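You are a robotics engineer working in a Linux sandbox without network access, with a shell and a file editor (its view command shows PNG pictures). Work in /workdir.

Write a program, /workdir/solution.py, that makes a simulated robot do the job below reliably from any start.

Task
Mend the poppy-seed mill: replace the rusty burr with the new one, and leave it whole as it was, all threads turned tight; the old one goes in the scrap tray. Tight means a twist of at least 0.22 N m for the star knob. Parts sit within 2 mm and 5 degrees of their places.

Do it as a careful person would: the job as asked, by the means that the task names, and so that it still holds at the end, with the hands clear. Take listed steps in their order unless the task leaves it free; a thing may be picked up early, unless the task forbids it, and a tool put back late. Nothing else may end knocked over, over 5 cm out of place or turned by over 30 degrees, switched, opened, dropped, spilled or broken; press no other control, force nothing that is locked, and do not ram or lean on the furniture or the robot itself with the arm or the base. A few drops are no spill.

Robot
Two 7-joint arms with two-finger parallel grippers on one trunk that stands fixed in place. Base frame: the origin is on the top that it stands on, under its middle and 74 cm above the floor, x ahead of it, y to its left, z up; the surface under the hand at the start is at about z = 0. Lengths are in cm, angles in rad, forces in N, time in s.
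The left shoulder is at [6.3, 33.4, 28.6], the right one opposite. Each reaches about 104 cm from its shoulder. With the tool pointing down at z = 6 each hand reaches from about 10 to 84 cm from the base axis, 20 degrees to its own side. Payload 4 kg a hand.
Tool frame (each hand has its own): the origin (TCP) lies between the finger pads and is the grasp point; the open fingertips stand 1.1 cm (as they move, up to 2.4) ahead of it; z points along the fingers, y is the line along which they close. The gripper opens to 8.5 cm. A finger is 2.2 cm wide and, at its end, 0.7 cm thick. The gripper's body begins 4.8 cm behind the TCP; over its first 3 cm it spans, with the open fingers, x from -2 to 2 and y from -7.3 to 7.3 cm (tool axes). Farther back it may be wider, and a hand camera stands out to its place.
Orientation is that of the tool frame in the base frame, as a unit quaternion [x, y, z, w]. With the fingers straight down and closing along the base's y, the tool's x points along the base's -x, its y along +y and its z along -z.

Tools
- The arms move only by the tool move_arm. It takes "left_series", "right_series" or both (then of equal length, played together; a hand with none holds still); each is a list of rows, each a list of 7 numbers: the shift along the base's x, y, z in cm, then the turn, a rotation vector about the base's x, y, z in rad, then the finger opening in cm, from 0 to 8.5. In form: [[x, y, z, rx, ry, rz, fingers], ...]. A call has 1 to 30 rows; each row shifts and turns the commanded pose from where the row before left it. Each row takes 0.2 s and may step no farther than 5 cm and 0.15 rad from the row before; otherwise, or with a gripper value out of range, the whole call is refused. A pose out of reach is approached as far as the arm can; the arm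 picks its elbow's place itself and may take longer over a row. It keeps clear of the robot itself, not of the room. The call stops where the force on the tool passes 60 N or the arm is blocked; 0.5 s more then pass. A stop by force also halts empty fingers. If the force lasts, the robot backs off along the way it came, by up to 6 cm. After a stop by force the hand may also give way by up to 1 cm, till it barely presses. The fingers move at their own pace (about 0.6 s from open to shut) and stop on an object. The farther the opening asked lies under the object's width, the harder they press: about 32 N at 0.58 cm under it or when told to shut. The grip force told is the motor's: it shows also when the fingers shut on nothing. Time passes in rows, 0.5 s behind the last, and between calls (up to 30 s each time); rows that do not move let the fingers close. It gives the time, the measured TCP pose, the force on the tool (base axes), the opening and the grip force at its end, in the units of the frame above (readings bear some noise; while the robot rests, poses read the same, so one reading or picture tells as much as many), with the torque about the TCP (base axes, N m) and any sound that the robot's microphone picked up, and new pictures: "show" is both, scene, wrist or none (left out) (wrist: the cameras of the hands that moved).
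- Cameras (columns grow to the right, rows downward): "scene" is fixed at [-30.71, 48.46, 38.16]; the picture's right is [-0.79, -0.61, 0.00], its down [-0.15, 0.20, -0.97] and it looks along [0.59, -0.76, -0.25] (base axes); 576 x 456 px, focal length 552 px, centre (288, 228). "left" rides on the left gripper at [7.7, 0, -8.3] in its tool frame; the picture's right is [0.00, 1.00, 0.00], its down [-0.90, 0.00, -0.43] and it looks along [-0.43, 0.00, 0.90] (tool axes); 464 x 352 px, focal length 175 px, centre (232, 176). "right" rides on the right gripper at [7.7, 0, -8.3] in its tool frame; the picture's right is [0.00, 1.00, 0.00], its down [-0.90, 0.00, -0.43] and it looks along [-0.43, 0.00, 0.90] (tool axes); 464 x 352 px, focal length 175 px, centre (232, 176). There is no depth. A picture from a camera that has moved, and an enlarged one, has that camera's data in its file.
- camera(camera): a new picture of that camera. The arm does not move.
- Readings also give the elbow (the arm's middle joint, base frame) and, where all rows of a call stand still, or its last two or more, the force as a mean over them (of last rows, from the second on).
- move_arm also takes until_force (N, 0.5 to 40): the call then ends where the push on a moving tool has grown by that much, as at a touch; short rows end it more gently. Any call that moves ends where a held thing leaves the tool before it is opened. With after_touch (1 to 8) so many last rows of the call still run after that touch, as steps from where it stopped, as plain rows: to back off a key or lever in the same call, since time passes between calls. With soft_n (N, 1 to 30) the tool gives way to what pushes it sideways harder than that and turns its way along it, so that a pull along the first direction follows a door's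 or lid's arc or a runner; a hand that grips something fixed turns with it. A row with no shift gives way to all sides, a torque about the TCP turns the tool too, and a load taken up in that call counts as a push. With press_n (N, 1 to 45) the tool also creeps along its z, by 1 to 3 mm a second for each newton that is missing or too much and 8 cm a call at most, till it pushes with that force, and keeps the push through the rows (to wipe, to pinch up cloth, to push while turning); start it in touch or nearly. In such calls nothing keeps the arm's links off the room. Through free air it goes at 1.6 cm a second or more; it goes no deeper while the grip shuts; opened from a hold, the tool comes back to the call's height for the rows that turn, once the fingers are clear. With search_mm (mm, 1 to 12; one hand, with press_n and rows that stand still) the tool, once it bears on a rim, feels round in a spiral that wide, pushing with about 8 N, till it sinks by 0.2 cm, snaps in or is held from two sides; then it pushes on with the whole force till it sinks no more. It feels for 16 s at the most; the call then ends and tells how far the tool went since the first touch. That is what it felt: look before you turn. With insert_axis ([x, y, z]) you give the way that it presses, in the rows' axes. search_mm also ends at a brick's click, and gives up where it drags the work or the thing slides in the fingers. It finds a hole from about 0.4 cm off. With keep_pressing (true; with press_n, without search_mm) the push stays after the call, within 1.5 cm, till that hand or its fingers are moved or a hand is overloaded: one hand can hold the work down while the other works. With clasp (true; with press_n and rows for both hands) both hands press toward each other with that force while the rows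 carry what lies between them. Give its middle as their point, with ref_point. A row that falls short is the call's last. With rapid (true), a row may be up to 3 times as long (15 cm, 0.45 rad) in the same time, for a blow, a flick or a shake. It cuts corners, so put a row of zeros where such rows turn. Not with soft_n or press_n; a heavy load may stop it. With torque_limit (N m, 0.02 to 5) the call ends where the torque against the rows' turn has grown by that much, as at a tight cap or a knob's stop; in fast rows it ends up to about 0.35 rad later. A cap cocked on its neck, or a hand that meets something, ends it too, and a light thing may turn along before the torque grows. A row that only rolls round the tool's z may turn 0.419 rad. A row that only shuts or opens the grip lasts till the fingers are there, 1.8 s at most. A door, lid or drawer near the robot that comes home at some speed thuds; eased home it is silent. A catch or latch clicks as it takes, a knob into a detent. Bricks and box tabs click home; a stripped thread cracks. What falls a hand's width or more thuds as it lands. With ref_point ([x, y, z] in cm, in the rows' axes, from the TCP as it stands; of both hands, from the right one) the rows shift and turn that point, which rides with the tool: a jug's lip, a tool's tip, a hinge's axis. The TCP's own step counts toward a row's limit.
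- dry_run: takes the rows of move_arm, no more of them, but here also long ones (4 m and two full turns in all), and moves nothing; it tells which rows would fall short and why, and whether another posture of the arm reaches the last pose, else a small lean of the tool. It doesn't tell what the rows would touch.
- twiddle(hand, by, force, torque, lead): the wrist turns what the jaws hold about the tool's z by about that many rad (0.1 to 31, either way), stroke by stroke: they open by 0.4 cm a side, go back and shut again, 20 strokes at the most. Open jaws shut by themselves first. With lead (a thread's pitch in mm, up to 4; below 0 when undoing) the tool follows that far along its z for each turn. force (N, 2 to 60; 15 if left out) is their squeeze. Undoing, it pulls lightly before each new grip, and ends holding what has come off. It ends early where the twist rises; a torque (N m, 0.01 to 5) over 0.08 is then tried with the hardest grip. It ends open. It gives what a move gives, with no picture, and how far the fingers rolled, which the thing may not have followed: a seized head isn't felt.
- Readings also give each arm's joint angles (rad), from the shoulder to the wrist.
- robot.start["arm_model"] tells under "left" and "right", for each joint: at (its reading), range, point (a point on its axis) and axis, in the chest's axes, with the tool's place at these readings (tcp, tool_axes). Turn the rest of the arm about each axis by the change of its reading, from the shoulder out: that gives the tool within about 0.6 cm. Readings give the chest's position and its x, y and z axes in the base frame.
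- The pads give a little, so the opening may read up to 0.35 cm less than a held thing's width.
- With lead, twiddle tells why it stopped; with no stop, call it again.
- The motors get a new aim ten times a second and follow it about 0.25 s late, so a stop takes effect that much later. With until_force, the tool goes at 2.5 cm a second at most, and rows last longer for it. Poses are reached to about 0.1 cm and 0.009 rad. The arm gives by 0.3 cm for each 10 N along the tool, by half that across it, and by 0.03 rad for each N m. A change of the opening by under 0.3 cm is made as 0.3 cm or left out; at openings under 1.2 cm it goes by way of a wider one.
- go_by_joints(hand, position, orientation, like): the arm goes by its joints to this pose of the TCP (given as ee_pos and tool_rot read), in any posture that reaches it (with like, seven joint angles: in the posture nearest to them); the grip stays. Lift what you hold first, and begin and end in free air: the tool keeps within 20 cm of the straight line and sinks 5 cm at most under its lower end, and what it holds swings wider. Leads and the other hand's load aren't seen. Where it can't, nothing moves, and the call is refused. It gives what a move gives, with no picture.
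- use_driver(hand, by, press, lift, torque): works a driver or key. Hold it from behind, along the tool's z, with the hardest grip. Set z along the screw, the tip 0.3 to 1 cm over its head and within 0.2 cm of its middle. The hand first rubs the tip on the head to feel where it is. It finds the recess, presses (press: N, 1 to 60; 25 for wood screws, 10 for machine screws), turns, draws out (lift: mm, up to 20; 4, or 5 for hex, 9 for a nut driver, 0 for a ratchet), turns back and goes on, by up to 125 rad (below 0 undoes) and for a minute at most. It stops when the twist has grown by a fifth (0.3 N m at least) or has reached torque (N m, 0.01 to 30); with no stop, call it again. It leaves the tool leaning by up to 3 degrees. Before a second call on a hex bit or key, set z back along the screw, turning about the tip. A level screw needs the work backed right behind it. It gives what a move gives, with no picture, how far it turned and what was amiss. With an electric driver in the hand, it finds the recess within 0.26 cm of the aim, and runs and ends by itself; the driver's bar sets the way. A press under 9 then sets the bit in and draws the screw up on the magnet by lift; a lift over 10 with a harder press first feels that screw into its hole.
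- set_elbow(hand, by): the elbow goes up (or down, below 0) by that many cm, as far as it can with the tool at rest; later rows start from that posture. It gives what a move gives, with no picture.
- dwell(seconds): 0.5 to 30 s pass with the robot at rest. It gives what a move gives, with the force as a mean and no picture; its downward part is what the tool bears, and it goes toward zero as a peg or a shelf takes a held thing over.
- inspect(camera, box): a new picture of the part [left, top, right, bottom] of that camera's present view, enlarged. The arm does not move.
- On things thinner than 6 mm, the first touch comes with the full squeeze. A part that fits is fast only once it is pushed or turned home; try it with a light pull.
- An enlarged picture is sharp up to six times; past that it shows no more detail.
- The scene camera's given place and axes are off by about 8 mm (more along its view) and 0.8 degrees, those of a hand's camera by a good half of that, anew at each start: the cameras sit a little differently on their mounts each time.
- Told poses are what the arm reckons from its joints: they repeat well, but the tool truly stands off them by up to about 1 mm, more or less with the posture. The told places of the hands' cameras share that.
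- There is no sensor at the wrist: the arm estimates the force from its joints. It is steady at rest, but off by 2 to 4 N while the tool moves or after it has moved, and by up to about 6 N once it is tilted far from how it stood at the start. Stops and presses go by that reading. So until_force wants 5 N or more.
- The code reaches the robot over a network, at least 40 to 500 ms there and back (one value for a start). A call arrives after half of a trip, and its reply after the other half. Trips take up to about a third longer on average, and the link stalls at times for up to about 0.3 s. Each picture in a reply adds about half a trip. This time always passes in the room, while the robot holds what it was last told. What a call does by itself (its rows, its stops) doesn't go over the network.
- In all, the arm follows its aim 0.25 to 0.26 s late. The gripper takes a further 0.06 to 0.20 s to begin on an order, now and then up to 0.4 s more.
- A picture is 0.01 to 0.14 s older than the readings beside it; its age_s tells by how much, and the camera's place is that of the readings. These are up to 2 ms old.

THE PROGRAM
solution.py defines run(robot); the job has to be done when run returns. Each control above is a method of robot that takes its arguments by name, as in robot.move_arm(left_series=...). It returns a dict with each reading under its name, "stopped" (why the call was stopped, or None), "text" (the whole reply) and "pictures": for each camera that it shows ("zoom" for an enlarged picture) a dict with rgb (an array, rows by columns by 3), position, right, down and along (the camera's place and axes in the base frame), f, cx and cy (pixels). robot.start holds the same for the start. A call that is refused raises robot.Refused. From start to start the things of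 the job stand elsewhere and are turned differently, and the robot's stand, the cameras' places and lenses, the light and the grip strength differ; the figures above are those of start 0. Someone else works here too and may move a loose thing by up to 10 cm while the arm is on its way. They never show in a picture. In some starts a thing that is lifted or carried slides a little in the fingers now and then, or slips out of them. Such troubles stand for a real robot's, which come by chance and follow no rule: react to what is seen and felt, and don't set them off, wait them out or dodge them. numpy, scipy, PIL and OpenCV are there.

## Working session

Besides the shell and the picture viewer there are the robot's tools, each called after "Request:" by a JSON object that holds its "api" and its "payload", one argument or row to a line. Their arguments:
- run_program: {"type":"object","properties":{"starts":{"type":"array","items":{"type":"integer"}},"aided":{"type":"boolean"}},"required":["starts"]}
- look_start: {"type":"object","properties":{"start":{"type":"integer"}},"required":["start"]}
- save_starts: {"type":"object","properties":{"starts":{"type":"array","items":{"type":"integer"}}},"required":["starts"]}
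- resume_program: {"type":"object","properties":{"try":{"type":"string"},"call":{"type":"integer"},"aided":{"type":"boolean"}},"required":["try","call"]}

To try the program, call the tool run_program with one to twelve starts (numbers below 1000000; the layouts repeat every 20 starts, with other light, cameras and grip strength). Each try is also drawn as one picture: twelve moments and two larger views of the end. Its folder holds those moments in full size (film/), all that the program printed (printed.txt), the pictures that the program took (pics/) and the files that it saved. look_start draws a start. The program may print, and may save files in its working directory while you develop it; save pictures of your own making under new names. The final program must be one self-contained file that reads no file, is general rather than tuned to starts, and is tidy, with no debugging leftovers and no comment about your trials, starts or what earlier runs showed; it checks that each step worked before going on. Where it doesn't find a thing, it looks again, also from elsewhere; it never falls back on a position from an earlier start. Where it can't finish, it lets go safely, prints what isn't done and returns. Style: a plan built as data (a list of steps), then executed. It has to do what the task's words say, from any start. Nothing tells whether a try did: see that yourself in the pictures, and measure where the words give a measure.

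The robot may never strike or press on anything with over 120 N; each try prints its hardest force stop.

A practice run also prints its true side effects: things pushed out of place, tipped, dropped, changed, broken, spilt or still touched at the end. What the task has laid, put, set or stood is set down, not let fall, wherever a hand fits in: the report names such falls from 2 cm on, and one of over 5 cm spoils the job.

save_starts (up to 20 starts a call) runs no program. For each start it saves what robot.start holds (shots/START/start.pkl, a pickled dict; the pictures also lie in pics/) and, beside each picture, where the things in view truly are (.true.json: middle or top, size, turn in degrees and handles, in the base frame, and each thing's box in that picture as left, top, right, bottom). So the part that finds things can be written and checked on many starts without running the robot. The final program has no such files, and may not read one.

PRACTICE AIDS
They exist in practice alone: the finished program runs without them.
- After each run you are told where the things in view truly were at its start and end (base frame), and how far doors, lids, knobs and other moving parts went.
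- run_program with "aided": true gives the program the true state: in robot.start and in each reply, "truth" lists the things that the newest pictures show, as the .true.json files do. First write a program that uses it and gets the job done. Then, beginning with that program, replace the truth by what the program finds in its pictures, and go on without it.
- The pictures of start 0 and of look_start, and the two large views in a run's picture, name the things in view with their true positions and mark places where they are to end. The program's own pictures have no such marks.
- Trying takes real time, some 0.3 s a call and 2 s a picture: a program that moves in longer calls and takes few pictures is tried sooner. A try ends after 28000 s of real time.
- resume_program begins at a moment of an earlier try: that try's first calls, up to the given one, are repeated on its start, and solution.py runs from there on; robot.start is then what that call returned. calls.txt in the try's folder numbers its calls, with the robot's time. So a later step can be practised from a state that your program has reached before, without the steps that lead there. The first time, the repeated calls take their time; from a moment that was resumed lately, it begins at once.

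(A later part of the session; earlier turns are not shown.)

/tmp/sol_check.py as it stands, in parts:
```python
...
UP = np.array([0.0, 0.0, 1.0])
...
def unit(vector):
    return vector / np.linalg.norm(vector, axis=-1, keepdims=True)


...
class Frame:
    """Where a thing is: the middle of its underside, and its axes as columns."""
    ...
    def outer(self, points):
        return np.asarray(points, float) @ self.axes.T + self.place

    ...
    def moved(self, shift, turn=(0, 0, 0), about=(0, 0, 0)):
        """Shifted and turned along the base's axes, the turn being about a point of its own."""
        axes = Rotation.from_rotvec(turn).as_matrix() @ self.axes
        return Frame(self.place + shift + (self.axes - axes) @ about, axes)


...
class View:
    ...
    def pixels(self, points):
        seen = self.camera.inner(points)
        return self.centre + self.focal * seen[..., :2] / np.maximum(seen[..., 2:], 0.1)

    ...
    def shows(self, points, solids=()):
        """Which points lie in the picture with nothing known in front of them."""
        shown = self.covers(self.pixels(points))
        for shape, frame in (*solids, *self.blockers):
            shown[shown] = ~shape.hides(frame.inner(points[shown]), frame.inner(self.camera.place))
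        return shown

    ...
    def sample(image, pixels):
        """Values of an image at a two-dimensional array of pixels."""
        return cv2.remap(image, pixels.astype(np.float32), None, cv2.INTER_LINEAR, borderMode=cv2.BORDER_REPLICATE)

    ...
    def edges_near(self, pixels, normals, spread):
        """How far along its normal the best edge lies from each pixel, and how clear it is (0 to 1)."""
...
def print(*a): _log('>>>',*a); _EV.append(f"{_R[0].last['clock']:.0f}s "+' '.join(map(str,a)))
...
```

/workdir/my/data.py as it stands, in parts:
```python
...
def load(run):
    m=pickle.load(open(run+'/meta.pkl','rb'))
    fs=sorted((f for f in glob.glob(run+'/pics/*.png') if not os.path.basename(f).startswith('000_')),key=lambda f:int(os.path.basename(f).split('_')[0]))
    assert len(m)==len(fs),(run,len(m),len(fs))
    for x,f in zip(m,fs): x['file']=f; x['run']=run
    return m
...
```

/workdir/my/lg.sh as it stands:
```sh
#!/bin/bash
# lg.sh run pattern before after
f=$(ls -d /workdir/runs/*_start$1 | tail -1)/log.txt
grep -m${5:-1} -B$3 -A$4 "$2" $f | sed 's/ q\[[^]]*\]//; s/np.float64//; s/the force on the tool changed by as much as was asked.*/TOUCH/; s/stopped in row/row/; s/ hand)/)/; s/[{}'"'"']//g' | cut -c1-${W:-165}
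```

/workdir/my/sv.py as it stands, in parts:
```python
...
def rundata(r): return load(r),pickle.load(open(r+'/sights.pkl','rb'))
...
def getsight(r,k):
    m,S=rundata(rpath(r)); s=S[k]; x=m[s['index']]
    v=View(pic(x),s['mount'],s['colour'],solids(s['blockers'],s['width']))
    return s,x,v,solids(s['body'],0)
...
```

View /workdir/my/a.png

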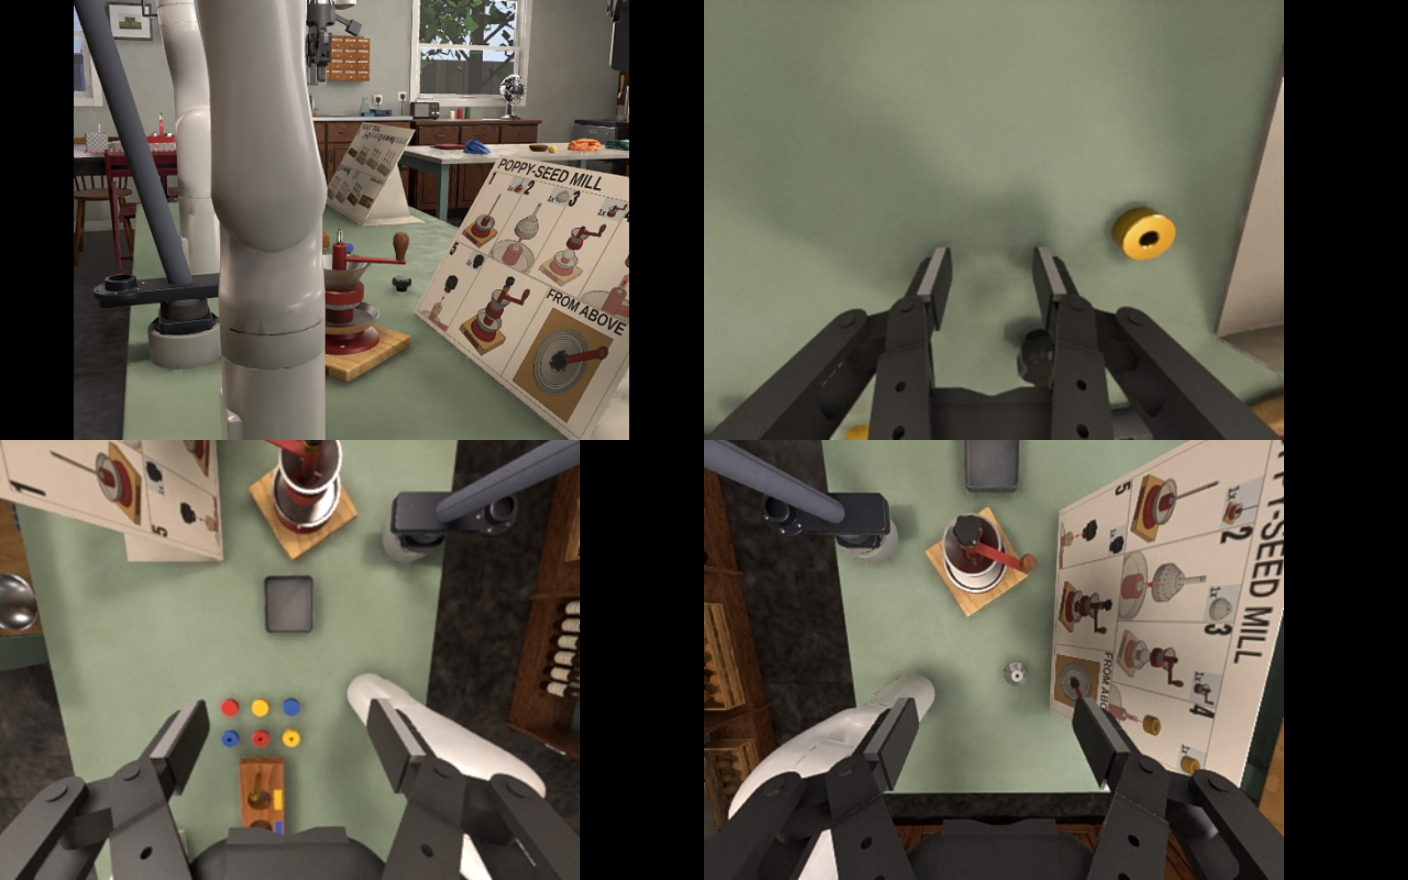

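```bash
cd /workdir; W=175 my/lg.sh 317 "===== seat the new" 0 135 | grep -v route | cut -c1-175
```

```text
===== seat the new burr
  #119 434.5 move l  -> [32.08, -31.05, 9.22] h-45 l41 F[-0.9, 1.0, 3.1] Tz0.14 w7.72/0  
    S53 p51 new burr loose g1 merit 0.78 at [31.82, -31.39, 0.0] tilt 0.0 err [0.02, 0.01, 0.0] 0.2s
  #121 435.8 move l  -> [31.49, -30.98, 9.26] h-45 l41 F[-0.3, 1.4, 1.4] Tz0.03 w7.72/0  
  #122 439.2 move l until_force: 12 -> [31.52, -31.03, 2.26] h-45 l41 F[-0.9, 2.2, 2.9] Tz0.03 w7.72/0  
    S54 p52 new burr loose g1 merit 0.81 at [31.83, -31.4, 0.0] tilt 0.0 err [0.03, -0.0, 0.0] 0.2s
  #124 440.4 move l  -> [31.5, -31.03, 2.27] h-45 l41 F[-0.9, 2.2, 2.8] Tz0.03 w7.72/0  
  #125 441.2 move l  -> [31.51, -31.03, 2.27] h-45 l41 F[-0.8, 2.2, 2.9] Tz0.02 w7.72/0  
  #126 442.1 move l  -> [31.55, -31.13, 2.25] h-45 l41 F[1.5, 1.2, 1.1] Tz-0.13 w7.72/0  
  #127 443.9 move l  -> [31.55, -31.14, 2.27] h-45 l41 F[-0.2, 2.9, 2.0] Tz-0.34 w5.58/36  
  #128 447.3 move l until_force: 15 -> [31.53, -31.15, 9.18] h-45 l41 F[-0.5, 3.2, -3.4] Tz-0.14 w5.58/35  
  #129 451.3 move l  -> [27.17, -13.13, 23.08] h-105 l41 F[2.8, -1.9, -1.1] Tz-0.16 w5.58/36  
    S55 p53 new burr hand g1 merit 0.91 at [27.06, -13.51, 20.79] tilt 0.3 err [0.06, -0.01, -0.01] 0.2s
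    S56 p54 mill loose g1 merit 0.84 at [27.05, -13.55, 0.0] tilt 0.0 err [0.15, -0.05, 0.0] yaw 0.1 0.3s
  #132 453.2 move l  -> [27.09, -13.19, 21.54] h-105 l40 F[2.2, -0.7, 0.4] Tz-0.12 w5.58/35  
  #133 454.1 move l  -> [27.18, -13.13, 21.58] h-105 l40 F[2.8, -2.0, -1.0] Tz-0.22 w5.58/36  
  #134 454.9 move l  -> [27.17, -13.15, 21.59] h-105 l41 F[2.8, -1.4, -1.4] Tz-0.23 w5.58/36  
    S57 p55 new burr hand g1 merit 0.92 at [27.09, -13.54, 19.35] tilt 0.5 err [-0.01, -0.04, 0.05] 0.2s
  #136 456.3 move l  -> [27.16, -13.15, 20.54] h-105 l41 F[2.9, -2.1, -0.4] Tz-0.19 w5.58/36  
  #137 460.1 move l until_force: 6 -> [27.12, -13.17, 18.9] h-105 l41 F[-0.9, -1.2, 0.2] Tz-0.06 w5.58/36  
  #138 462.0 move l until_force: 10 -> [27.12, -13.16, 17.6] h-105 l41 F[1.7, -0.3, -1.0] Tz-0.23 w5.58/36 row 6 (left): TOUCH
  #139 463.3 move l until_force: 6 -> [27.12, -13.16, 17.6] h-105 l41 F[3.3, -0.6, -1.1] Tz-0.36 w5.58/35 row 3 (left): TOUCH
  #140 464.3 move l  -> [27.12, -13.16, 18.4] h-105 l41 F[0.8, 0.2, -4.3] Tz-0.27 w5.58/36  
  #141 465.6 move l  -> [27.23, -13.21, 18.39] h-124 l41 F[0.3, -0.8, 0.1] Tz-0.42 w5.58/36  
  #142 467.5 move l until_force: 6 -> [27.22, -13.18, 18.02] h-124 l41 F[3.5, -0.5, -1.2] Tz-0.25 w5.58/36 row 7 (left): TOUCH
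  #143 468.5 move l press_n: 6 -> [27.2, -13.21, 17.82] h-120 l41 F[1.2, -0.8, 0.2] Tz-0.34 w5.58/36  
  #144 469.6 move l press_n: 6 -> [27.17, -13.22, 17.64] h-117 l41 F[0.4, -0.3, 1.1] Tz-0.35 w5.58/36  
  #145 471.0 move l press_n: 6 -> [27.14, -13.18, 17.6] h-110 l41 F[-1.3, 0.8, 4.7] Tz-0.15 w5.58/36  
    S58 p56 new burr hand g1 merit 0.93 at [27.03, -13.56, 15.39] tilt 0.5 err [0.03, -0.06, 0.09] 0.2s
>>> seat the new burr: the new burr doesnt go down to its seat
  #147 475.0 move l until_force: 10 -> [27.2, -13.17, 22.83] h-110 l41 F[4.1, -2.9, -2.2] Tz-0.39 w5.58/36  
  #148 480.4 move l  -> [46.01, 19.25, 9.05] h-90 l41 F[3.4, 1.7, 0.4] Tz-0.1 w5.58/36  
    S59 p57 new burr hand g1 merit 0.80 at [46.07, 18.87, 6.79] tilt 0.5 err [0.07, -0.03, -0.01] 0.2s
  #150 481.7 move l  -> [46.1, 19.15, 9.11] h-90 l41 F[1.7, 2.1, -2.1] Tz0.02 w5.58/35  
  #151 484.6 move l until_force: 8 -> [46.03, 19.19, 3.53] h-90 l41 F[2.4, -1.3, -1.1] Tz-0.04 w5.58/36  
  #152 487.8 move l until_force: 6 -> [46.05, 19.12, 2.26] h-90 l41 F[2.2, 1.2, -1.9] Tz0.01 w5.58/36 row 13 (left): TOUCH
  #153 488.8 move l  -> [46.07, 19.11, 2.27] h-90 l41 F[1.3, 1.0, 1.6] Tz0.09 w7.11/0  
  #154 490.4 move l  -> [46.05, 19.18, 9.24] h-90 l41 F[1.9, -0.1, 0.0] Tz-0.26 w7.11/0  
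    S60 p58 new burr loose g1 merit 0.77 at [46.08, 18.69, 0.0] tilt 0.0 err [-0.02, -0.01, 0.0] 0.2s
  #156 493.2 move l  -> [46.09, 19.19, 9.22] h-90 l41 F[2.2, -0.2, -0.4] Tz-0.32 w7.72/0  
    S61 p59 new burr loose g1 merit 0.77 at [46.1, 18.71, 0.0] tilt 0.0 err [-0.0, 0.01, 0.0] 0.2s
  #158 494.5 move l  -> [46.09, 19.19, 9.22] h-90 l41 F[2.3, -0.2, -0.3] Tz-0.34 w7.72/0  
  #159 497.9 move l until_force: 12 -> [46.08, 19.13, 2.22] h-90 l41 F[3.7, 0.2, 5.2] Tz-0.22 w7.72/0  
    S62 p60 new burr loose g1 merit 0.73 at [46.1, 18.72, 0.0] tilt 0.0 err [-0.0, 0.02, 0.0] 0.2s
  #161 499.1 move l  -> [46.08, 19.16, 2.24] h-90 l41 F[3.7, 0.3, 5.2] Tz-0.22 w7.72/0  
  #162 500.9 move l  -> [46.1, 19.17, 2.25] h-90 l41 F[1.5, -0.3, 3.4] Tz-0.03 w5.58/35  
  #163 504.3 move l until_force: 15 -> [46.1, 19.18, 9.24] h-90 l41 F[1.6, -1.0, -4.4] Tz-0.11 w5.58/36  
  #164 508.8 move l  -> [27.11, -13.08, 23.09] h-105 l41 F[3.8, 0.8, -1.5] Tz-0.47 w5.58/36  
    S63 p61 new burr hand g1 merit 0.91 at [26.99, -13.53, 20.81] tilt 0.2 err [-0.01, -0.03, 0.01] 0.2s
    S64 p62 mill loose g1 merit 0.86 at [27.03, -13.54, 0.01] tilt 0.1 err [0.13, -0.04, 0.01] yaw 0.1 0.3s
  #167 510.8 move l  -> [27.17, -12.98, 21.57] h-105 l41 F[4.4, -2.5, -0.8] Tz-0.37 w5.58/36  
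  #168 511.6 move l  -> [27.12, -13.0, 21.6] h-105 l41 F[2.9, -2.7, -0.9] Tz-0.19 w5.58/36  
  #169 512.5 move l  -> [27.18, -13.12, 21.6] h-105 l41 F[3.3, -2.2, -1.8] Tz-0.19 w5.58/36  
    S65 p63 new burr hand g1 merit 0.91 at [27.08, -13.56, 19.35] tilt 0.3 err [-0.02, -0.06, 0.05] 0.2s
  #171 513.9 move l  -> [27.1, -13.13, 20.51] h-105 l41 F[3.2, -0.3, 0.6] Tz-0.09 w5.58/36  
  #172 514.7 move l  -> [27.21, -13.07, 20.59] h-105 l41 F[2.9, -1.7, 0.1] Tz-0.11 w5.58/35  
  #173 515.5 move l  -> [27.02, -13.1, 20.56] h-105 l41 F[3.1, -0.2, -1.1] Tz-0.07 w5.58/36  
  #174 516.4 move l  -> [27.17, -13.1, 20.54] h-105 l41 F[2.8, -2.2, -1.2] Tz-0.17 w5.58/36  
  #175 519.4 move l until_force: 6 -> [27.12, -13.12, 18.85] h-105 l41 F[3.9, -0.9, -0.1] Tz-0.03 w5.58/36  
  #176 524.2 move l until_force: 10 -> [27.1, -13.11, 10.66] h-105 l41 F[4.2, -1.4, -1.2] Tz-0.38 w5.58/35  
  #177 527.1 move l until_force: 6 -> [27.11, -13.03, 9.79] h-105 l41 F[3.5, -2.7, 2.0] Tz-0.3 w5.58/36 row 11 (left): TOUCH
  #178 528.2 move l  -> [27.13, -13.08, 10.56] h-105 l41 F[1.9, 0.0, -3.5] Tz-0.23 w5.58/36  
  #179 529.4 move l  -> [27.26, -13.13, 10.64] h-123 l41 F[0.0, -1.5, 0.3] Tz-0.27 w5.58/35  
  #180 532.3 move l until_force: 6 -> [27.17, -13.1, 9.81] h-123 l41 F[2.3, -2.1, 0.4] Tz-0.13 w5.58/35 row 11 (left): TOUCH
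  #181 533.3 move l press_n: 6 -> [27.18, -13.1, 9.81] h-120 l41 F[2.3, -2.1, 3.5] Tz-0.46 w5.58/36  
  #182 534.4 move l press_n: 6 -> [27.15, -13.07, 9.81] h-117 l41 F[1.5, -1.1, 3.9] Tz-0.5 w5.58/36  
  #183 535.4 move l press_n: 6 -> [27.14, -13.06, 9.84] h-113 l41 F[1.4, 0.0, 4.2] Tz-0.27 w5.58/35  
  #184 536.4 move l press_n: 6 -> [27.13, -13.06, 9.85] h-110 l41 F[1.3, 0.2, 0.0] Tz0.02 w5.58/35  
  #185 537.5 move l press_n: 6 -> [27.07, -13.06, 9.79] h-106 l41 F[1.4, -0.1, 3.9] Tz-0.25 w5.58/36  
  #186 538.5 move l press_n: 6 -> [27.05, -13.06, 9.79] h-103 l41 F[0.6, 2.0, 0.8] Tz-0.2 w5.58/36  
  #187 539.5 move l press_n: 6 -> [27.04, -13.08, 9.8] h-100 l41 F[2.5, -0.3, -0.5] Tz-0.32 w5.58/36  
  #188 540.6 move l press_n: 6 -> [27.0, -13.07, 9.75] h-96 l41 F[1.9, 1.6, 1.5] Tz-0.32 w5.58/36  
  #189 541.6 move l press_n: 6 -> [26.96, -13.08, 9.72] h-93 l41 F[1.2, 2.6, 2.0] Tz-0.16 w5.58/36  
  #190 542.6 move l press_n: 6 -> [26.97, -13.09, 9.53] h-89 l40 F[1.1, 1.9, 1.4] Tz-0.05 w5.58/36  
  #191 544.1 move l press_n: 6 -> [26.89, -13.06, 9.45] h-83 l41 F[1.4, 3.9, 4.9] Tz-0.29 w5.58/36  
    S66 p64 new burr hand g1 merit 0.87 at [26.98, -13.55, 7.21] tilt 0.1 err [0.08, -0.05, 0.01] 0.2s
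  #193 545.9 move l  -> [26.9, -13.08, 9.47] h-83 l41 F[1.3, -1.6, 1.8] Tz0.0 w7.11/0  
  #194 548.5 move l  -> [26.91, -13.11, 22.91] h-83 l41 F[3.7, 1.0, 2.6] Tz-0.31 w7.11/0  
    S67 p65 mill loose g1 merit 0.89 at [27.01, -13.54, 0.0] tilt 0.0 err [0.11, -0.04, 0.0] yaw 0.1 0.4s
    S68 p66 new burr mill g1 merit 0.86 at [27.0, -13.54, 7.28] tilt 0.0 err [0.1, -0.04, 0.08] 0.2s
===== put the hopper back
  #197 553.9 move l  -> [51.62, 9.65, 14.2] h-61 l-0 F[0.8, 1.9, 2.6] Tz0.04 w4.01/0  
    S69 p67 hopper loose g1 merit 0.82 at [51.49, 9.74, -0.0] tilt 0.0 err [0.06, -0.05, -0.0] yaw 0.2 0.3s
  #199 555.3 move l  -> [51.6, 9.67, 14.25] h-61 l-0 F[0.9, 1.8, 2.3] Tz0.0 w4.01/0  
  #200 558.7 move l until_force: 12 -> [51.62, 9.62, 7.22] h-61 l-0 F[0.2, 1.3, 1.7] Tz0.02 w4.01/0  
    S70 p68 hopper loose g1 merit 0.78 at [51.47, 9.75, -0.01] tilt 0.0 err [0.04, -0.05, -0.01] yaw 0.3 0.3s
  #202 560.0 move l  -> [51.63, 9.63, 7.25] h-61 l-0 F[0.1, 1.3, 1.7] Tz0.02 w4.01/0  
  #203 560.9 move l  -> [51.51, 9.71, 7.35] h-61 l0 F[0.0, 0.1, 0.8] Tz0.03 w4.01/0  
  #204 561.7 move l  -> [51.5, 9.7, 7.32] h-61 l-0 F[0.0, 0.0, 0.8] Tz0.04 w4.01/0  
  #205 562.5 move l  -> [51.45, 9.79, 7.4] h-61 l-0 F[-0.1, 0.4, 0.1] Tz-0.02 w4.01/0  
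  #206 563.6 move l  -> [51.46, 9.8, 7.4] h-61 l-0 F[1.6, 0.0, 0.7] Tz0.0 w1.87/36  
  #207 567.0 move l until_force: 15 -> [51.43, 9.77, 14.41] h-61 l-0 F[0.6, 0.6, -4.2] Tz-0.11 w1.87/36  
  #208 571.3 move l  -> [27.02, -13.52, 28.08] h-71 l-0 F[1.4, 1.1, -2.8] Tz-0.12 w1.87/36  
    S71 p69 hopper hand g1 merit 0.84 at [26.98, -13.6, 20.68] tilt 0.3 err [0.03, -0.08, -0.02] yaw -0.1 0.3s
    S72 p70 mill loose g1 merit 0.86 at [26.95, -13.54, 0.0] tilt 0.0 err [0.05, -0.04, 0.0] yaw 0.2 0.4s
  #211 573.8 move l  -> [26.96, -13.54, 24.84] h-72 l-0 F[1.0, 0.9, -2.1] Tz-0.01 w1.87/36  
  #212 574.6 move l  -> [26.96, -13.51, 24.83] h-72 l-1 F[0.9, 0.3, -0.5] Tz0.03 w1.87/36  
    S73 p71 hopper hand g1 merit 0.86 at [27.04, -13.51, 17.36] tilt 0.5 err [0.04, -0.1, -0.04] yaw 0.4 0.3s
  #214 576.0 move l  -> [26.88, -13.46, 23.99] h-72 l-1 F[-0.7, 0.1, -3.0] Tz-0.04 w1.87/36  
  #215 576.8 move l  -> [26.95, -13.53, 23.95] h-72 l-1 F[-0.1, 0.8, -2.3] Tz0.04 w1.87/36  
  #216 577.6 move l  -> [26.86, -13.55, 23.98] h-72 l-0 F[0.7, 1.0, -2.1] Tz-0.04 w1.87/36  
  #217 578.5 move l  -> [26.97, -13.44, 23.88] h-72 l-0 F[-0.4, 1.3, -1.5] Tz-0.04 w1.87/36  
  #218 581.3 move l until_force: 6 -> [26.89, -13.44, 22.32] h-72 l-0 F[-0.2, 0.0, -2.1] Tz0.13 w1.87/36  
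  #219 584.7 move l until_force: 10 -> [26.92, -13.45, 16.83] h-72 l-0 F[1.2, -0.6, -0.7] Tz0.1 w1.87/36  
  #220 588.7 move l until_force: 6 -> [26.88, -13.45, 15.64] h-72 l-0 F[1.1, 0.1, -0.3] Tz0.05 w1.87/36 row 17 (left): TOUCH
    S74 p72 hopper hand g1 merit 0.82 at [26.9, -13.46, 8.16] tilt 0.1 err [0.01, -0.05, -0.04] yaw 0.4 0.3s
  #222 590.2 move l  -> [26.89, -13.46, 15.66] h-72 l-0 F[1.1, -0.9, 1.9] Tz0.09 w3.37/0  
  #223 592.8 move l  -> [26.9, -13.47, 28.25] h-72 l-0 F[0.5, 1.7, -0.3] Tz0.07 w3.37/0  
    S75 p73 mill loose g1 merit 0.82 at [26.96, -13.57, -0.0] tilt 0.1 err [0.06, -0.07, -0.0] yaw 0.2 0.6s
    S76 p74 hopper mill g36 merit 0.81 at [26.93, -13.59, 8.26] tilt 0.0 err [0.04, -0.08, 0.06] yaw 0.3 1.2s
===== put the brass collar back
  #226 601.1 move l  -> [39.18, 14.86, 9.38] h-75 l0 F[0.4, 0.6, 0.9] Tz-0.04 w4.69/0  
    S77 p75 brass collar loose g1 merit 0.89 at [39.24, 14.94, 0.0] tilt 0.0 err [0.04, -0.06, 0.0] 0.2s
  #228 602.4 move l  -> [39.19, 14.85, 9.42] h-75 l0 F[0.4, 0.6, 0.9] Tz-0.05 w4.69/0  
  #229 606.0 move l until_force: 12 -> [39.23, 14.89, 2.39] h-75 l0 F[-0.2, 1.0, 2.1] Tz0.09 w4.69/0  
    S78 p76 brass collar loose g1 merit 0.91 at [39.23, 14.91, 0.0] tilt 0.0 err [0.03, -0.09, 0.0] 0.2s
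  #231 607.2 move l  -> [39.25, 14.87, 2.41] h-75 l0 F[-0.4, 1.0, 2.1] Tz0.1 w4.69/0  
  #232 608.5 move l  -> [39.26, 14.87, 2.41] h-75 l0 F[0.4, 0.1, 3.0] Tz0.08 w2.48/36  
  #233 611.9 move l until_force: 15 -> [39.21, 14.89, 9.46] h-75 l0 F[-0.1, 1.2, -0.8] Tz-0.12 w2.48/36  
  #234 616.8 move l  -> [27.13, -13.63, 23.26] h-75 l0 F[0.1, 0.2, 0.0] Tz0.02 w2.48/36  
    S79 p77 brass collar hand g1 merit 0.89 at [27.13, -13.6, 20.88] tilt 0.6 err [0.03, -0.1, 0.08] 0.2s
    S80 p78 mill loose g1 merit 0.84 at [26.96, -13.55, 0.0] tilt 0.1 err [0.06, -0.05, 0.0] yaw 0.3 0.5s
```

```bash
cd /workdir; python3 - <<'E'
import pickle,glob,numpy as np
for d in sorted(glob.glob('runs/018_*')):
    m=pickle.load(open(d+'/meta.pkl','rb'))
    k0=m[3]['known']; 
    rows=[]
    for e in m:
        if e['tag'].startswith('seat the new') and 'new burr' in e['truth']:
            t=e['truth']['new burr']; b=e['known']['poppy-seed mill base']
            rows.append((t['centre'][2],round((t['yaw']-b['yaw']+30)%60-30,1),b['yaw']))
    ob=[e['known'].get('rusty burr') for e in m if e['tag'].startswith('lay') and 'rusty burr' in e['truth']][0]
    print(d[-3:],'old',round((ob['yaw']-rows[0][2]+30)%60-30,1),rows[-4:])
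E
for s in 302 303 304 308 309 311; do echo $s; W=110 my/lg.sh $s "===== put the hopper back" 16 0 | grep -E "press_n|TOUCH" | tail -5 | cut -c1-110; done
```

```text
302 old 0.0 [(20.8, -29.0, -75.0), (8.6, 0.0, -75.0), (8.6, 1.0, -75.0), (8.6, 1.0, -75.0)]
303 old 0.0 [(20.7, 21.0, -77.0), (8.6, 1.0, -77.0), (8.6, 1.0, -77.0), (8.6, 1.0, -77.0)]
304 old 0.0 [(20.7, -5.0, -92.0), (8.6, 0.0, -92.0), (8.6, 0.0, -92.0), (8.6, 0.0, -92.0)]
308 old 1.0 [(20.7, 28.0, -85.0), (8.6, 1.0, -85.0), (8.6, 1.0, -85.0), (8.6, 1.0, -85.0)]
309 old 0.0 [(20.7, -9.0, -72.0), (8.6, 0.0, -72.0), (8.6, 0.0, -72.0), (8.6, 0.0, -72.0)]
310 old 0.0 [(20.7, 3.0, -57.0), (8.6, -2.0, -57.0), (8.6, -2.0, -57.0), (8.6, -2.0, -57.0)]
311 old 0.0 [(20.8, 24.0, -107.0), (8.6, 3.0, -107.0), (8.6, 3.0, -107.0), (8.6, 3.0, -107.0)]
312 old 0.0 [(20.7, 26.0, 97.0), (8.6, 3.0, 97.0), (8.6, 3.0, 97.0), (8.6, 3.0, 97.0)]
313 old 0.0 [(20.7, -17.0, -103.0), (8.6, -1.0, -103.0), (8.6, -1.0, -103.0), (8.6, -1.0, -103.0)]
317 old 0.0 [(20.7, -18.0, -107.0), (8.6, 5.0, -107.0), (8.6, 5.0, -107.0), (8.6, 5.0, -107.0)]
318 old 0.0 [(20.8, -14.0, -102.0), (8.6, -2.0, -102.0), (8.6, -2.0, -102.0), (8.6, -2.0, -102.0)]
319 old 0.0 [(20.7, 12.0, -105.0), (8.6, -1.0, -105.0), (8.6, -1.0, -105.0), (8.6, -1.0, -105.0)]
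302
  #152 487.6 move l press_n: 6 -> [16.77, -9.98, 9.78] h178 l41 F[-2.6, -1.5, 1.9] Tz0.09 w5.6/34  
  #153 488.7 move l press_n: 6 -> [16.78, -9.94, 9.74] h-179 l41 F[-4.9, 0.0, 1.7] Tz0.23 w5.6/34  
  #154 489.7 move l press_n: 6 -> [16.77, -9.92, 9.71] h-175 l41 F[-4.9, -1.6, 1.9] Tz0.23 w5.6/34  
  #155 490.8 move l press_n: 6 -> [16.8, -9.88, 9.43] h-172 l41 F[-4.7, -3.8, -3.3] Tz0.23 w5.6/34  
  #156 492.2 move l press_n: 6 -> [16.81, -9.78, 9.43] h-166 l41 F[-4.6, -1.1, 2.5] Tz0.11 w5.6/34  
303
  #145 472.1 move l press_n: 6 -> [37.34, 3.59, 9.77] h-153 l41 F[1.6, -0.3, 3.2] Tz0.06 w5.61/34  
  #146 473.0 move l press_n: 6 -> [37.35, 3.56, 9.75] h-157 l41 F[-1.0, -0.1, 4.1] Tz0.21 w5.61/33  
  #147 474.0 move l press_n: 6 -> [37.35, 3.54, 9.74] h-160 l41 F[-0.1, -0.6, 0.9] Tz0.17 w5.61/34  
  #148 475.0 move l press_n: 6 -> [37.35, 3.55, 9.44] h-164 l41 F[-0.2, 0.6, -0.5] Tz0.61 w5.61/34  
  #149 476.3 move l press_n: 6 -> [37.41, 3.51, 9.45] h-170 l41 F[2.6, 2.3, 1.1] Tz0.49 w5.61/33  
304
  #145 476.5 move l press_n: 6 -> [31.31, -5.88, 9.75] h19 l41 F[2.6, -3.2, 1.1] Tz0.65 w5.59/41  
  #146 477.5 move l press_n: 6 -> [31.32, -5.89, 9.73] h22 l41 F[2.1, -2.2, 1.0] Tz0.54 w5.59/40  
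  #147 478.5 move l press_n: 6 -> [31.33, -5.92, 9.7] h26 l41 F[2.3, -2.0, 3.4] Tz0.63 w5.59/41  
  #148 479.4 move l press_n: 6 -> [31.34, -5.95, 9.48] h29 l41 F[2.8, -3.0, -4.7] Tz0.46 w5.59/41  
  #149 480.8 move l press_n: 6 -> [31.34, -6.03, 9.44] h35 l41 F[1.2, -0.9, 3.2] Tz0.41 w5.59/41  
308
  #153 505.0 move l press_n: 6 -> [32.46, -4.0, 9.98] h31 l42 F[0.3, 2.2, 3.5] Tz-0.02 w5.59/36  
  #154 506.1 move l press_n: 6 -> [32.46, -4.0, 9.95] h35 l42 F[0.1, 2.7, -0.8] Tz-0.1 w5.59/36  
  #155 507.2 move l press_n: 6 -> [32.51, -4.04, 9.91] h38 l42 F[0.7, 1.5, 2.9] Tz0.07 w5.59/36  
  #156 508.4 move l press_n: 6 -> [32.52, -4.04, 9.69] h41 l42 F[1.2, -0.2, -4.7] Tz0.12 w5.59/36  
  #157 509.9 move l press_n: 6 -> [32.58, -4.12, 9.63] h48 l42 F[-1.0, 1.2, 2.5] Tz0.03 w5.59/36  
309
  #145 457.6 move l press_n: 6 -> [20.68, -9.41, 9.74] h157 l41 F[-4.1, -0.9, 2.7] Tz-0.15 w5.54/36  
  #146 458.6 move l press_n: 6 -> [20.68, -9.39, 9.73] h160 l41 F[-2.2, 0.2, 3.7] Tz-0.03 w5.54/37  
  #147 459.5 move l press_n: 6 -> [20.68, -9.37, 9.7] h163 l41 F[-1.8, -0.5, 1.8] Tz0.01 w5.54/37  
  #148 460.5 move l press_n: 6 -> [20.67, -9.32, 9.4] h167 l41 F[-2.5, -4.1, -2.3] Tz-0.23 w5.54/37  
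  #149 461.8 move l press_n: 6 -> [20.74, -9.28, 9.41] h174 l41 F[-2.6, -0.7, 4.9] Tz-0.47 w5.54/37  
311
  #145 475.7 move r press_n: 6 -> [17.3, 5.48, 9.65] h157 l42 F[1.1, 2.1, 3.7] Tz-0.14 w5.6/28  
  #146 476.8 move r press_n: 6 -> [17.41, 5.48, 9.64] h160 l41 F[3.2, -0.3, 2.6] Tz-0.08 w5.56/28  
  #147 477.9 move r press_n: 6 -> [17.37, 5.55, 9.65] h163 l42 F[1.5, 1.1, 1.6] Tz-0.27 w5.56/28  
  #148 478.9 move r press_n: 6 -> [17.42, 5.54, 9.63] h166 l41 F[3.2, 1.2, 0.3] Tz-0.48 w5.56/28  
  #149 480.8 move r press_n: 6 -> [17.38, 5.51, 9.49] h159 l41 F[3.0, 1.2, 3.8] Tz0.29 w5.56/29  
```

```bash
cd /workdir; W=130 my/lg.sh 311 "===== put the hopper back" 28 0; W=130 my/lg.sh 312 "===== put the hopper back" 24 0
```

```text
  #128 444.1 move r  -> [34.24, 9.5, 2.3] h105 l41 F[1.5, 1.3, 2.5] Tz0.04 w7.71/0  
  #129 445.9 move r  -> [34.28, 9.51, 2.3] h105 l41 F[1.2, 2.3, 1.7] Tz0.07 w5.6/30  
  #130 449.4 move r until_force: 15 -> [34.3, 9.49, 9.35] h105 l41 F[0.9, -0.2, -2.2] Tz-0.07 w5.6/29  
    route r 1 ((0.66), [17.4, 5.5, 23.1, 2.9, 0.7], cruise, 23, False) 0.1s
  #131 453.1 move r  -> [17.39, 5.57, 23.18] h165 l41 F[3.2, 2.3, -3.2] Tz0.37 w5.6/29  
    S61 p56 new burr hand g1 merit 0.93 at [17.01, 5.69, 20.86] tilt 0.2 err [0.01, -0.01, -0.04] 0.2s
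    S62 p57 mill loose g1 merit 0.88 at [17.0, 5.61, -0.0] tilt 0.0 err [-0.0, 0.01, -0.0] yaw -0.3 0.3s
  #134 455.1 move r  -> [17.37, 5.52, 21.67] h165 l41 F[1.8, 0.7, -2.9] Tz0.09 w5.6/28  
    S63 p58 new burr hand g1 merit 0.95 at [17.01, 5.62, 19.37] tilt 0.2 err [0.01, 0.02, -0.03] 0.2s
  #136 456.6 move r  -> [17.33, 5.52, 20.63] h165 l41 F[2.1, 1.7, -1.2] Tz0.27 w5.6/28  
  #137 459.6 move r until_force: 6 -> [17.37, 5.56, 19.03] h165 l41 F[1.4, 1.0, -1.9] Tz0.27 w5.6/29  
  #138 464.5 move r until_force: 10 -> [17.37, 5.57, 10.54] h165 l41 F[2.5, 1.5, -1.5] Tz0.16 w5.6/29  
  #139 467.3 move r until_force: 6 -> [17.39, 5.56, 9.88] h165 l41 F[3.6, 1.4, -0.8] Tz0.32 w5.6/29 row 11 (right): TOUCH
  #140 468.4 move r  -> [17.35, 5.56, 10.66] h165 l41 F[1.4, 1.4, -2.5] Tz0.11 w5.6/28  
  #141 469.7 move r  -> [17.38, 5.46, 10.64] h147 l41 F[1.2, 1.5, -3.8] Tz0.09 w5.6/28  
  #142 472.6 move r until_force: 6 -> [17.27, 5.43, 9.84] h147 l41 F[1.9, 2.4, -2.0] Tz0.23 w5.6/29 row 11 (right): TOUCH
  #143 473.6 move r press_n: 6 -> [17.32, 5.46, 9.65] h150 l41 F[3.2, 2.3, -3.1] Tz0.06 w5.6/29  
  #144 474.7 move r press_n: 6 -> [17.26, 5.48, 9.67] h153 l41 F[0.6, 0.4, 4.2] Tz-0.28 w5.6/29  
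  #145 475.7 move r press_n: 6 -> [17.3, 5.48, 9.65] h157 l42 F[1.1, 2.1, 3.7] Tz-0.14 w5.6/28  
  #146 476.8 move r press_n: 6 -> [17.41, 5.48, 9.64] h160 l41 F[3.2, -0.3, 2.6] Tz-0.08 w5.56/28  
  #147 477.9 move r press_n: 6 -> [17.37, 5.55, 9.65] h163 l42 F[1.5, 1.1, 1.6] Tz-0.27 w5.56/28  
  #148 478.9 move r press_n: 6 -> [17.42, 5.54, 9.63] h166 l41 F[3.2, 1.2, 0.3] Tz-0.48 w5.56/28  
  #149 480.8 move r press_n: 6 -> [17.38, 5.51, 9.49] h159 l41 F[3.0, 1.2, 3.8] Tz0.29 w5.56/29  
    S64 p59 new burr hand g1 merit 0.91 at [16.96, 5.69, 7.17] tilt 0.2 err [0.06, -0.01, -0.03] 0.2s
  #151 482.7 move r  -> [17.37, 5.49, 9.49] h159 l41 F[1.7, 1.5, 0.6] Tz0.22 w7.13/0  
  #152 485.3 move r  -> [17.36, 5.46, 22.92] h159 l41 F[2.0, 1.6, -0.1] Tz0.12 w7.13/0  
    S65 p60 mill loose g1 merit 0.90 at [16.97, 5.6, -0.0] tilt 0.0 err [-0.03, 0.0, -0.0] yaw -0.1 0.5s
    S66 p61 new burr mill g1 merit 0.93 at [16.95, 5.63, 7.19] tilt 0.0 err [0.05, 0.03, -0.01] 0.2s
===== put the hopper back
    S54 p53 mill loose g1 merit 0.89 at [20.21, 3.74, -0.0] tilt 0.1 err [0.01, -0.06, -0.0] yaw -0.2 0.3s
  #129 460.6 move r  -> [20.5, 3.52, 21.46] h150 l41 F[0.0, -1.0, -1.9] Tz0.02 w5.61/35  
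  #130 461.6 move r  -> [20.64, 3.52, 21.51] h150 l41 F[-0.1, -0.9, -2.3] Tz-0.01 w5.61/35  
  #131 462.6 move r  -> [20.62, 3.52, 21.5] h150 l41 F[-0.1, -0.9, -2.3] Tz0.0 w5.61/35  
    S55 p54 new burr hand g1 merit 0.93 at [20.23, 3.74, 19.29] tilt 0.3 err [0.03, -0.06, -0.01] 0.2s
  #133 464.4 move r  -> [20.58, 3.55, 20.5] h150 l41 F[0.7, -1.1, -1.5] Tz-0.04 w5.61/35  
  #134 467.6 move r until_force: 6 -> [20.58, 3.47, 18.75] h150 l41 F[0.8, -0.6, -2.7] Tz0.04 w5.61/35  
  #135 472.5 move r until_force: 10 -> [20.54, 3.58, 10.62] h150 l41 F[-0.4, -1.1, -2.6] Tz-0.09 w5.61/35  
  #136 475.5 move r until_force: 6 -> [20.55, 3.51, 9.82] h150 l41 F[0.8, -0.6, -2.0] Tz-0.06 w5.61/34 row 11 (right): TOUCH
  #137 476.7 move r  -> [20.57, 3.5, 10.63] h150 l41 F[0.6, -0.7, -4.7] Tz-0.05 w5.61/35  
  #138 478.1 move r  -> [20.55, 3.4, 10.67] h132 l41 F[1.1, 0.0, -3.6] Tz0.04 w5.61/35  
  #139 481.2 move r until_force: 6 -> [20.47, 3.4, 9.68] h132 l41 F[1.1, -1.1, -2.9] Tz-0.02 w5.61/35 row 11 (right): TOUCH
  #140 482.4 move r press_n: 6 -> [20.47, 3.43, 9.68] h134 l41 F[-1.1, -1.2, 3.5] Tz-0.64 w5.61/35  
  #141 483.6 move r press_n: 6 -> [20.39, 3.52, 9.69] h138 l41 F[-2.5, -0.2, 1.9] Tz-0.28 w5.61/35  
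  #142 484.8 move r press_n: 6 -> [20.52, 3.42, 9.69] h142 l41 F[-2.2, -0.7, 3.5] Tz-0.16 w5.58/34  
  #143 486.0 move r press_n: 6 -> [20.57, 3.44, 9.68] h145 l41 F[-2.0, -1.3, 3.4] Tz-0.61 w5.58/34  
  #144 487.2 move r press_n: 6 -> [20.61, 3.46, 9.67] h148 l41 F[-1.5, -1.5, 1.1] Tz-0.67 w5.58/33  
  #145 488.4 move r press_n: 6 -> [20.61, 3.51, 9.65] h151 l41 F[-1.8, -2.9, 0.6] Tz-0.84 w5.61/35  
  #146 490.4 move r press_n: 6 -> [20.58, 3.49, 9.43] h144 l41 F[0.0, -1.1, 1.5] Tz-0.12 w5.61/35  
    S56 p55 new burr hand g1 merit 0.94 at [20.22, 3.72, 7.23] tilt 0.4 err [0.02, -0.08, 0.03] 0.2s
  #148 492.2 move r  -> [20.56, 3.47, 9.34] h144 l41 F[0.0, -1.0, 2.4] Tz-0.1 w7.11/0  
  #149 495.0 move r  -> [20.59, 3.51, 22.98] h144 l41 F[1.4, -1.0, -0.1] Tz-0.25 w7.11/0  
    S57 p56 mill loose g1 merit 0.94 at [20.21, 3.71, 0.0] tilt 0.0 err [0.01, -0.09, 0.0] yaw -0.2 0.4s
    S58 p57 new burr mill g1 merit 0.92 at [20.22, 3.73, 7.24] tilt 0.0 err [0.02, -0.07, 0.04] 0.2s
===== put the hopper back
```

```bash
cd /workdir; cat my/sv.py; python3 - <<'E'
import pickle,glob,numpy as np,cv2
ims=[]
for d in sorted(glob.glob('runs/018_*'))[:6]:
    S=pickle.load(open(d+'/sights.pkl','rb')); ps=sorted(glob.glob(d+'/pics/*.png'))
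    m=pickle.load(open(d+'/meta.pkl','rb'))
    ps=[p for p in ps if not p.split('/')[-1].startswith('000')]
    s=[s for s in S if s['thing']=='new burr' and s['carrier']=='hand'][1]
    ims.append(cv2.imread(ps[s['index']]))
cv2.imwrite('my/a.png',np.vstack([np.hstack(ims[:3]),np.hstack(ims[3:])]))
print(ims[0].shape)
E
```

```text
"""sight viewer/replayer: python3 my/sv.py out.png cols run:k ..."""
import sys,glob,pickle,os,functools
sys.path.insert(0,'/workdir/my'); from data import load,pic
_src=''.join(open(f).read() for f in sorted(glob.glob('/workdir/my/src/*.py')))
_fn='/tmp/all_%d.py'%os.getpid(); open(_fn,'w').write(_src); exec(compile(_src,_fn,'exec'))
from PIL import Image
TH={t.name:t for t in(MILL,TRAY,KNOB,COLLAR,HOPPER,OLD_BURR,NEW_BURR)}
@functools.cache
def rundata(r): return load(r),pickle.load(open(r+'/sights.pkl','rb'))
def rpath(r): return r if '/' in r else sorted(glob.glob(f'/workdir/runs/*_start{r}' if '_' not in r else f"/workdir/runs/{r.split('_')[0]}_start{r.split('_')[1]}"))[-1]
def solids(l,width): return [(hand_shape(width) if n=='hand' else TH[n].shape,Frame(p,a)) for n,p,a in l]
def getsight(r,k):
    m,S=rundata(rpath(r)); s=S[k]; x=m[s['index']]
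    v=View(pic(x),s['mount'],s['colour'],solids(s['blockers'],s['width']))
    return s,x,v,solids(s['body'],0)
def draw(view,so,col=(0,255,0),img=None,k=1):
    if img is None: img=np.clip(view.smooth,0,255).astype(np.uint8).copy()
    p=view.contour(so)[0]
    for u in view.pixels(p): cv2.circle(img,tuple(np.round(u*16).astype(int).tolist()),14,col,-1,cv2.LINE_AA,4)
    return img
def grid(imgs,out,cols=4):
    h=max(i.shape[0] for i in imgs); w=max(i.shape[1] for i in imgs); rows=(len(imgs)+cols-1)//cols
    W=np.zeros((rows*h,cols*w,3),np.uint8)
    for k,i in enumerate(imgs): W[k//cols*h:k//cols*h+i.shape[0],k%cols*w:k%cols*w+i.shape[1]]=i
    Image.fromarray(W).save(out)
def label(img,t): cv2.putText(img,t,(4,16),0,0.5,(255,255,0),1,cv2.LINE_AA); return img
if __name__=='__main__':
    ims=[]
    for a in sys.argv[3:]:
        r,k=a.split(':'); s,x,v,body=getsight(r,int(k))
        ims.append(label(draw(v,placed(body,Frame(*s['frame']))),f"{a} {s['thing']} {s['merit']:.2f} {np.round(s['frame'][0],1)}"))
    grid(ims,sys.argv[1],int(sys.argv[2]))
(352, 464, 3)
```

View /workdir/my/a.png

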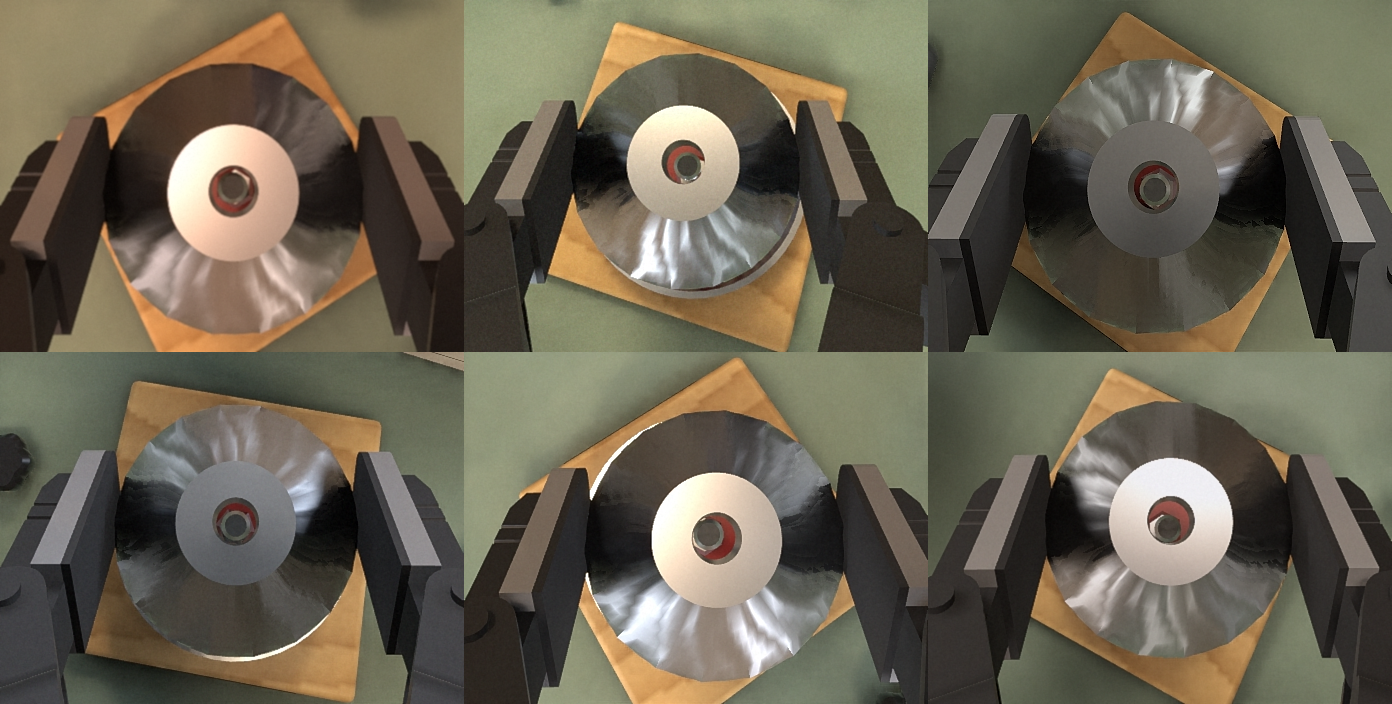

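```bash
cd /workdir; cat > my/t_teeth.py <<'E'
import sys; sys.path.insert(0,'/workdir/my')
from sv import *
rows=[]; prof=[]; strips=[]
for d in sorted(glob.glob('/workdir/runs/018_*')+glob.glob('/workdir/runs/017_*')):
    if not os.path.exists(d+'/sights.pkl'): continue
    m,S=rundata(d)
    for k,s in enumerate(S):
        if s['thing']=='new burr' and s['carrier']=='hand' and s['truth'] and s['frame'][0][2]>15:
            s,x,v,body=getsight(d,k); f=Frame(*s['frame'])
            f=f.moved(0,(np.radians(s['truth']['yaw'])-f.heading)*UP)
            a=np.arange(360)*np.pi/180; out=np.stack([np.cos(a),np.sin(a),0*a],1)
            P=f.outer(out*2.79+1.1*UP); px=v.pixels(P); n=v.pixels(f.outer(out*2.89+1.1*UP))-px; sc=np.linalg.norm(n,axis=1)*10
            off,cl=v.edges_near(px,unit(n),3); cl=cl*v.shows(P); r=off/sc
            prof.append((r,cl))
            rr=np.linspace(1.2,3.0,60); zz=np.interp(rr,(1.3,2.8),(2.7,1.1))
            G=f.outer((out[None]*rr[:,None,None]+zz[:,None,None]*UP).reshape(-1,3)).reshape(60,360,3)
            strips.append(v.sample(v.smooth,v.pixels(G)))
print(len(prof))
a=np.arange(360)*np.pi/180
for N in range(6,40):
    z=[]
    for r,cl in prof:
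        r=np.clip(r-ndimage.median_filter(r,41,mode='wrap'),-.06,.06)
        z.append((cl*r*np.exp(1j*N*a)).sum()/cl.sum()*2)
    z=np.array(z); print(N,round(abs(z).mean(),4),round(abs(z.mean()),4),np.round(np.degrees(np.angle(z.mean()))/N,1),np.round(np.degrees(np.angle(z/z.mean())).std()/N,2))
im=np.vstack(strips[:24:2]); Image.fromarray(cv2.resize(np.clip(im,0,255).astype(np.uint8),None,fx=4,fy=1.2)).save('/workdir/my/a.png')
E
python3 my/t_teeth.py
```

```text
27
6 0.0017 0.0004 4.5 15.19
7 0.0016 0.0003 -13.8 14.2
8 0.0014 0.0002 18.9 11.34
9 0.0018 0.0004 -10.9 10.94
10 0.0021 0.0005 -9.6 8.93
11 0.0018 0.0002 12.3 8.61
12 0.0022 0.0002 -8.8 7.42
13 0.0018 0.0001 -2.4 7.55
14 0.002 0.001 -8.5 5.22
15 0.002 0.0003 -3.2 6.91
16 0.0021 0.0006 4.9 4.99
17 0.0028 0.0004 7.4 5.18
18 0.0102 0.0101 0.2 0.52
19 0.0024 0.0003 5.5 5.65
20 0.0015 0.0008 -4.8 3.75
21 0.0013 0.0004 8.3 4.89
22 0.0019 0.0001 5.3 4.68
23 0.0011 0.0002 6.5 3.61
24 0.0014 0.0005 3.8 3.79
25 0.0013 0.0001 2.1 4.28
26 0.0017 0.0003 -5.2 3.52
27 0.0013 0.0003 -5.6 3.39
28 0.0016 0.0005 -5.4 2.95
29 0.0015 0.0006 4.7 2.98
30 0.0013 0.0003 -0.3 3.29
31 0.0014 0.0003 0.0 2.89
32 0.0017 0.0003 -2.1 2.93
33 0.0014 0.0005 -0.1 2.9
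34 0.0014 0.0004 0.8 2.5
35 0.0012 0.0002 3.5 2.82
36 0.0056 0.0054 0.6 0.53
37 0.0015 0.0003 -3.4 2.59
38 0.0012 0.0006 -0.4 2.03
39 0.0014 0.0004 -4.1 2.07
```

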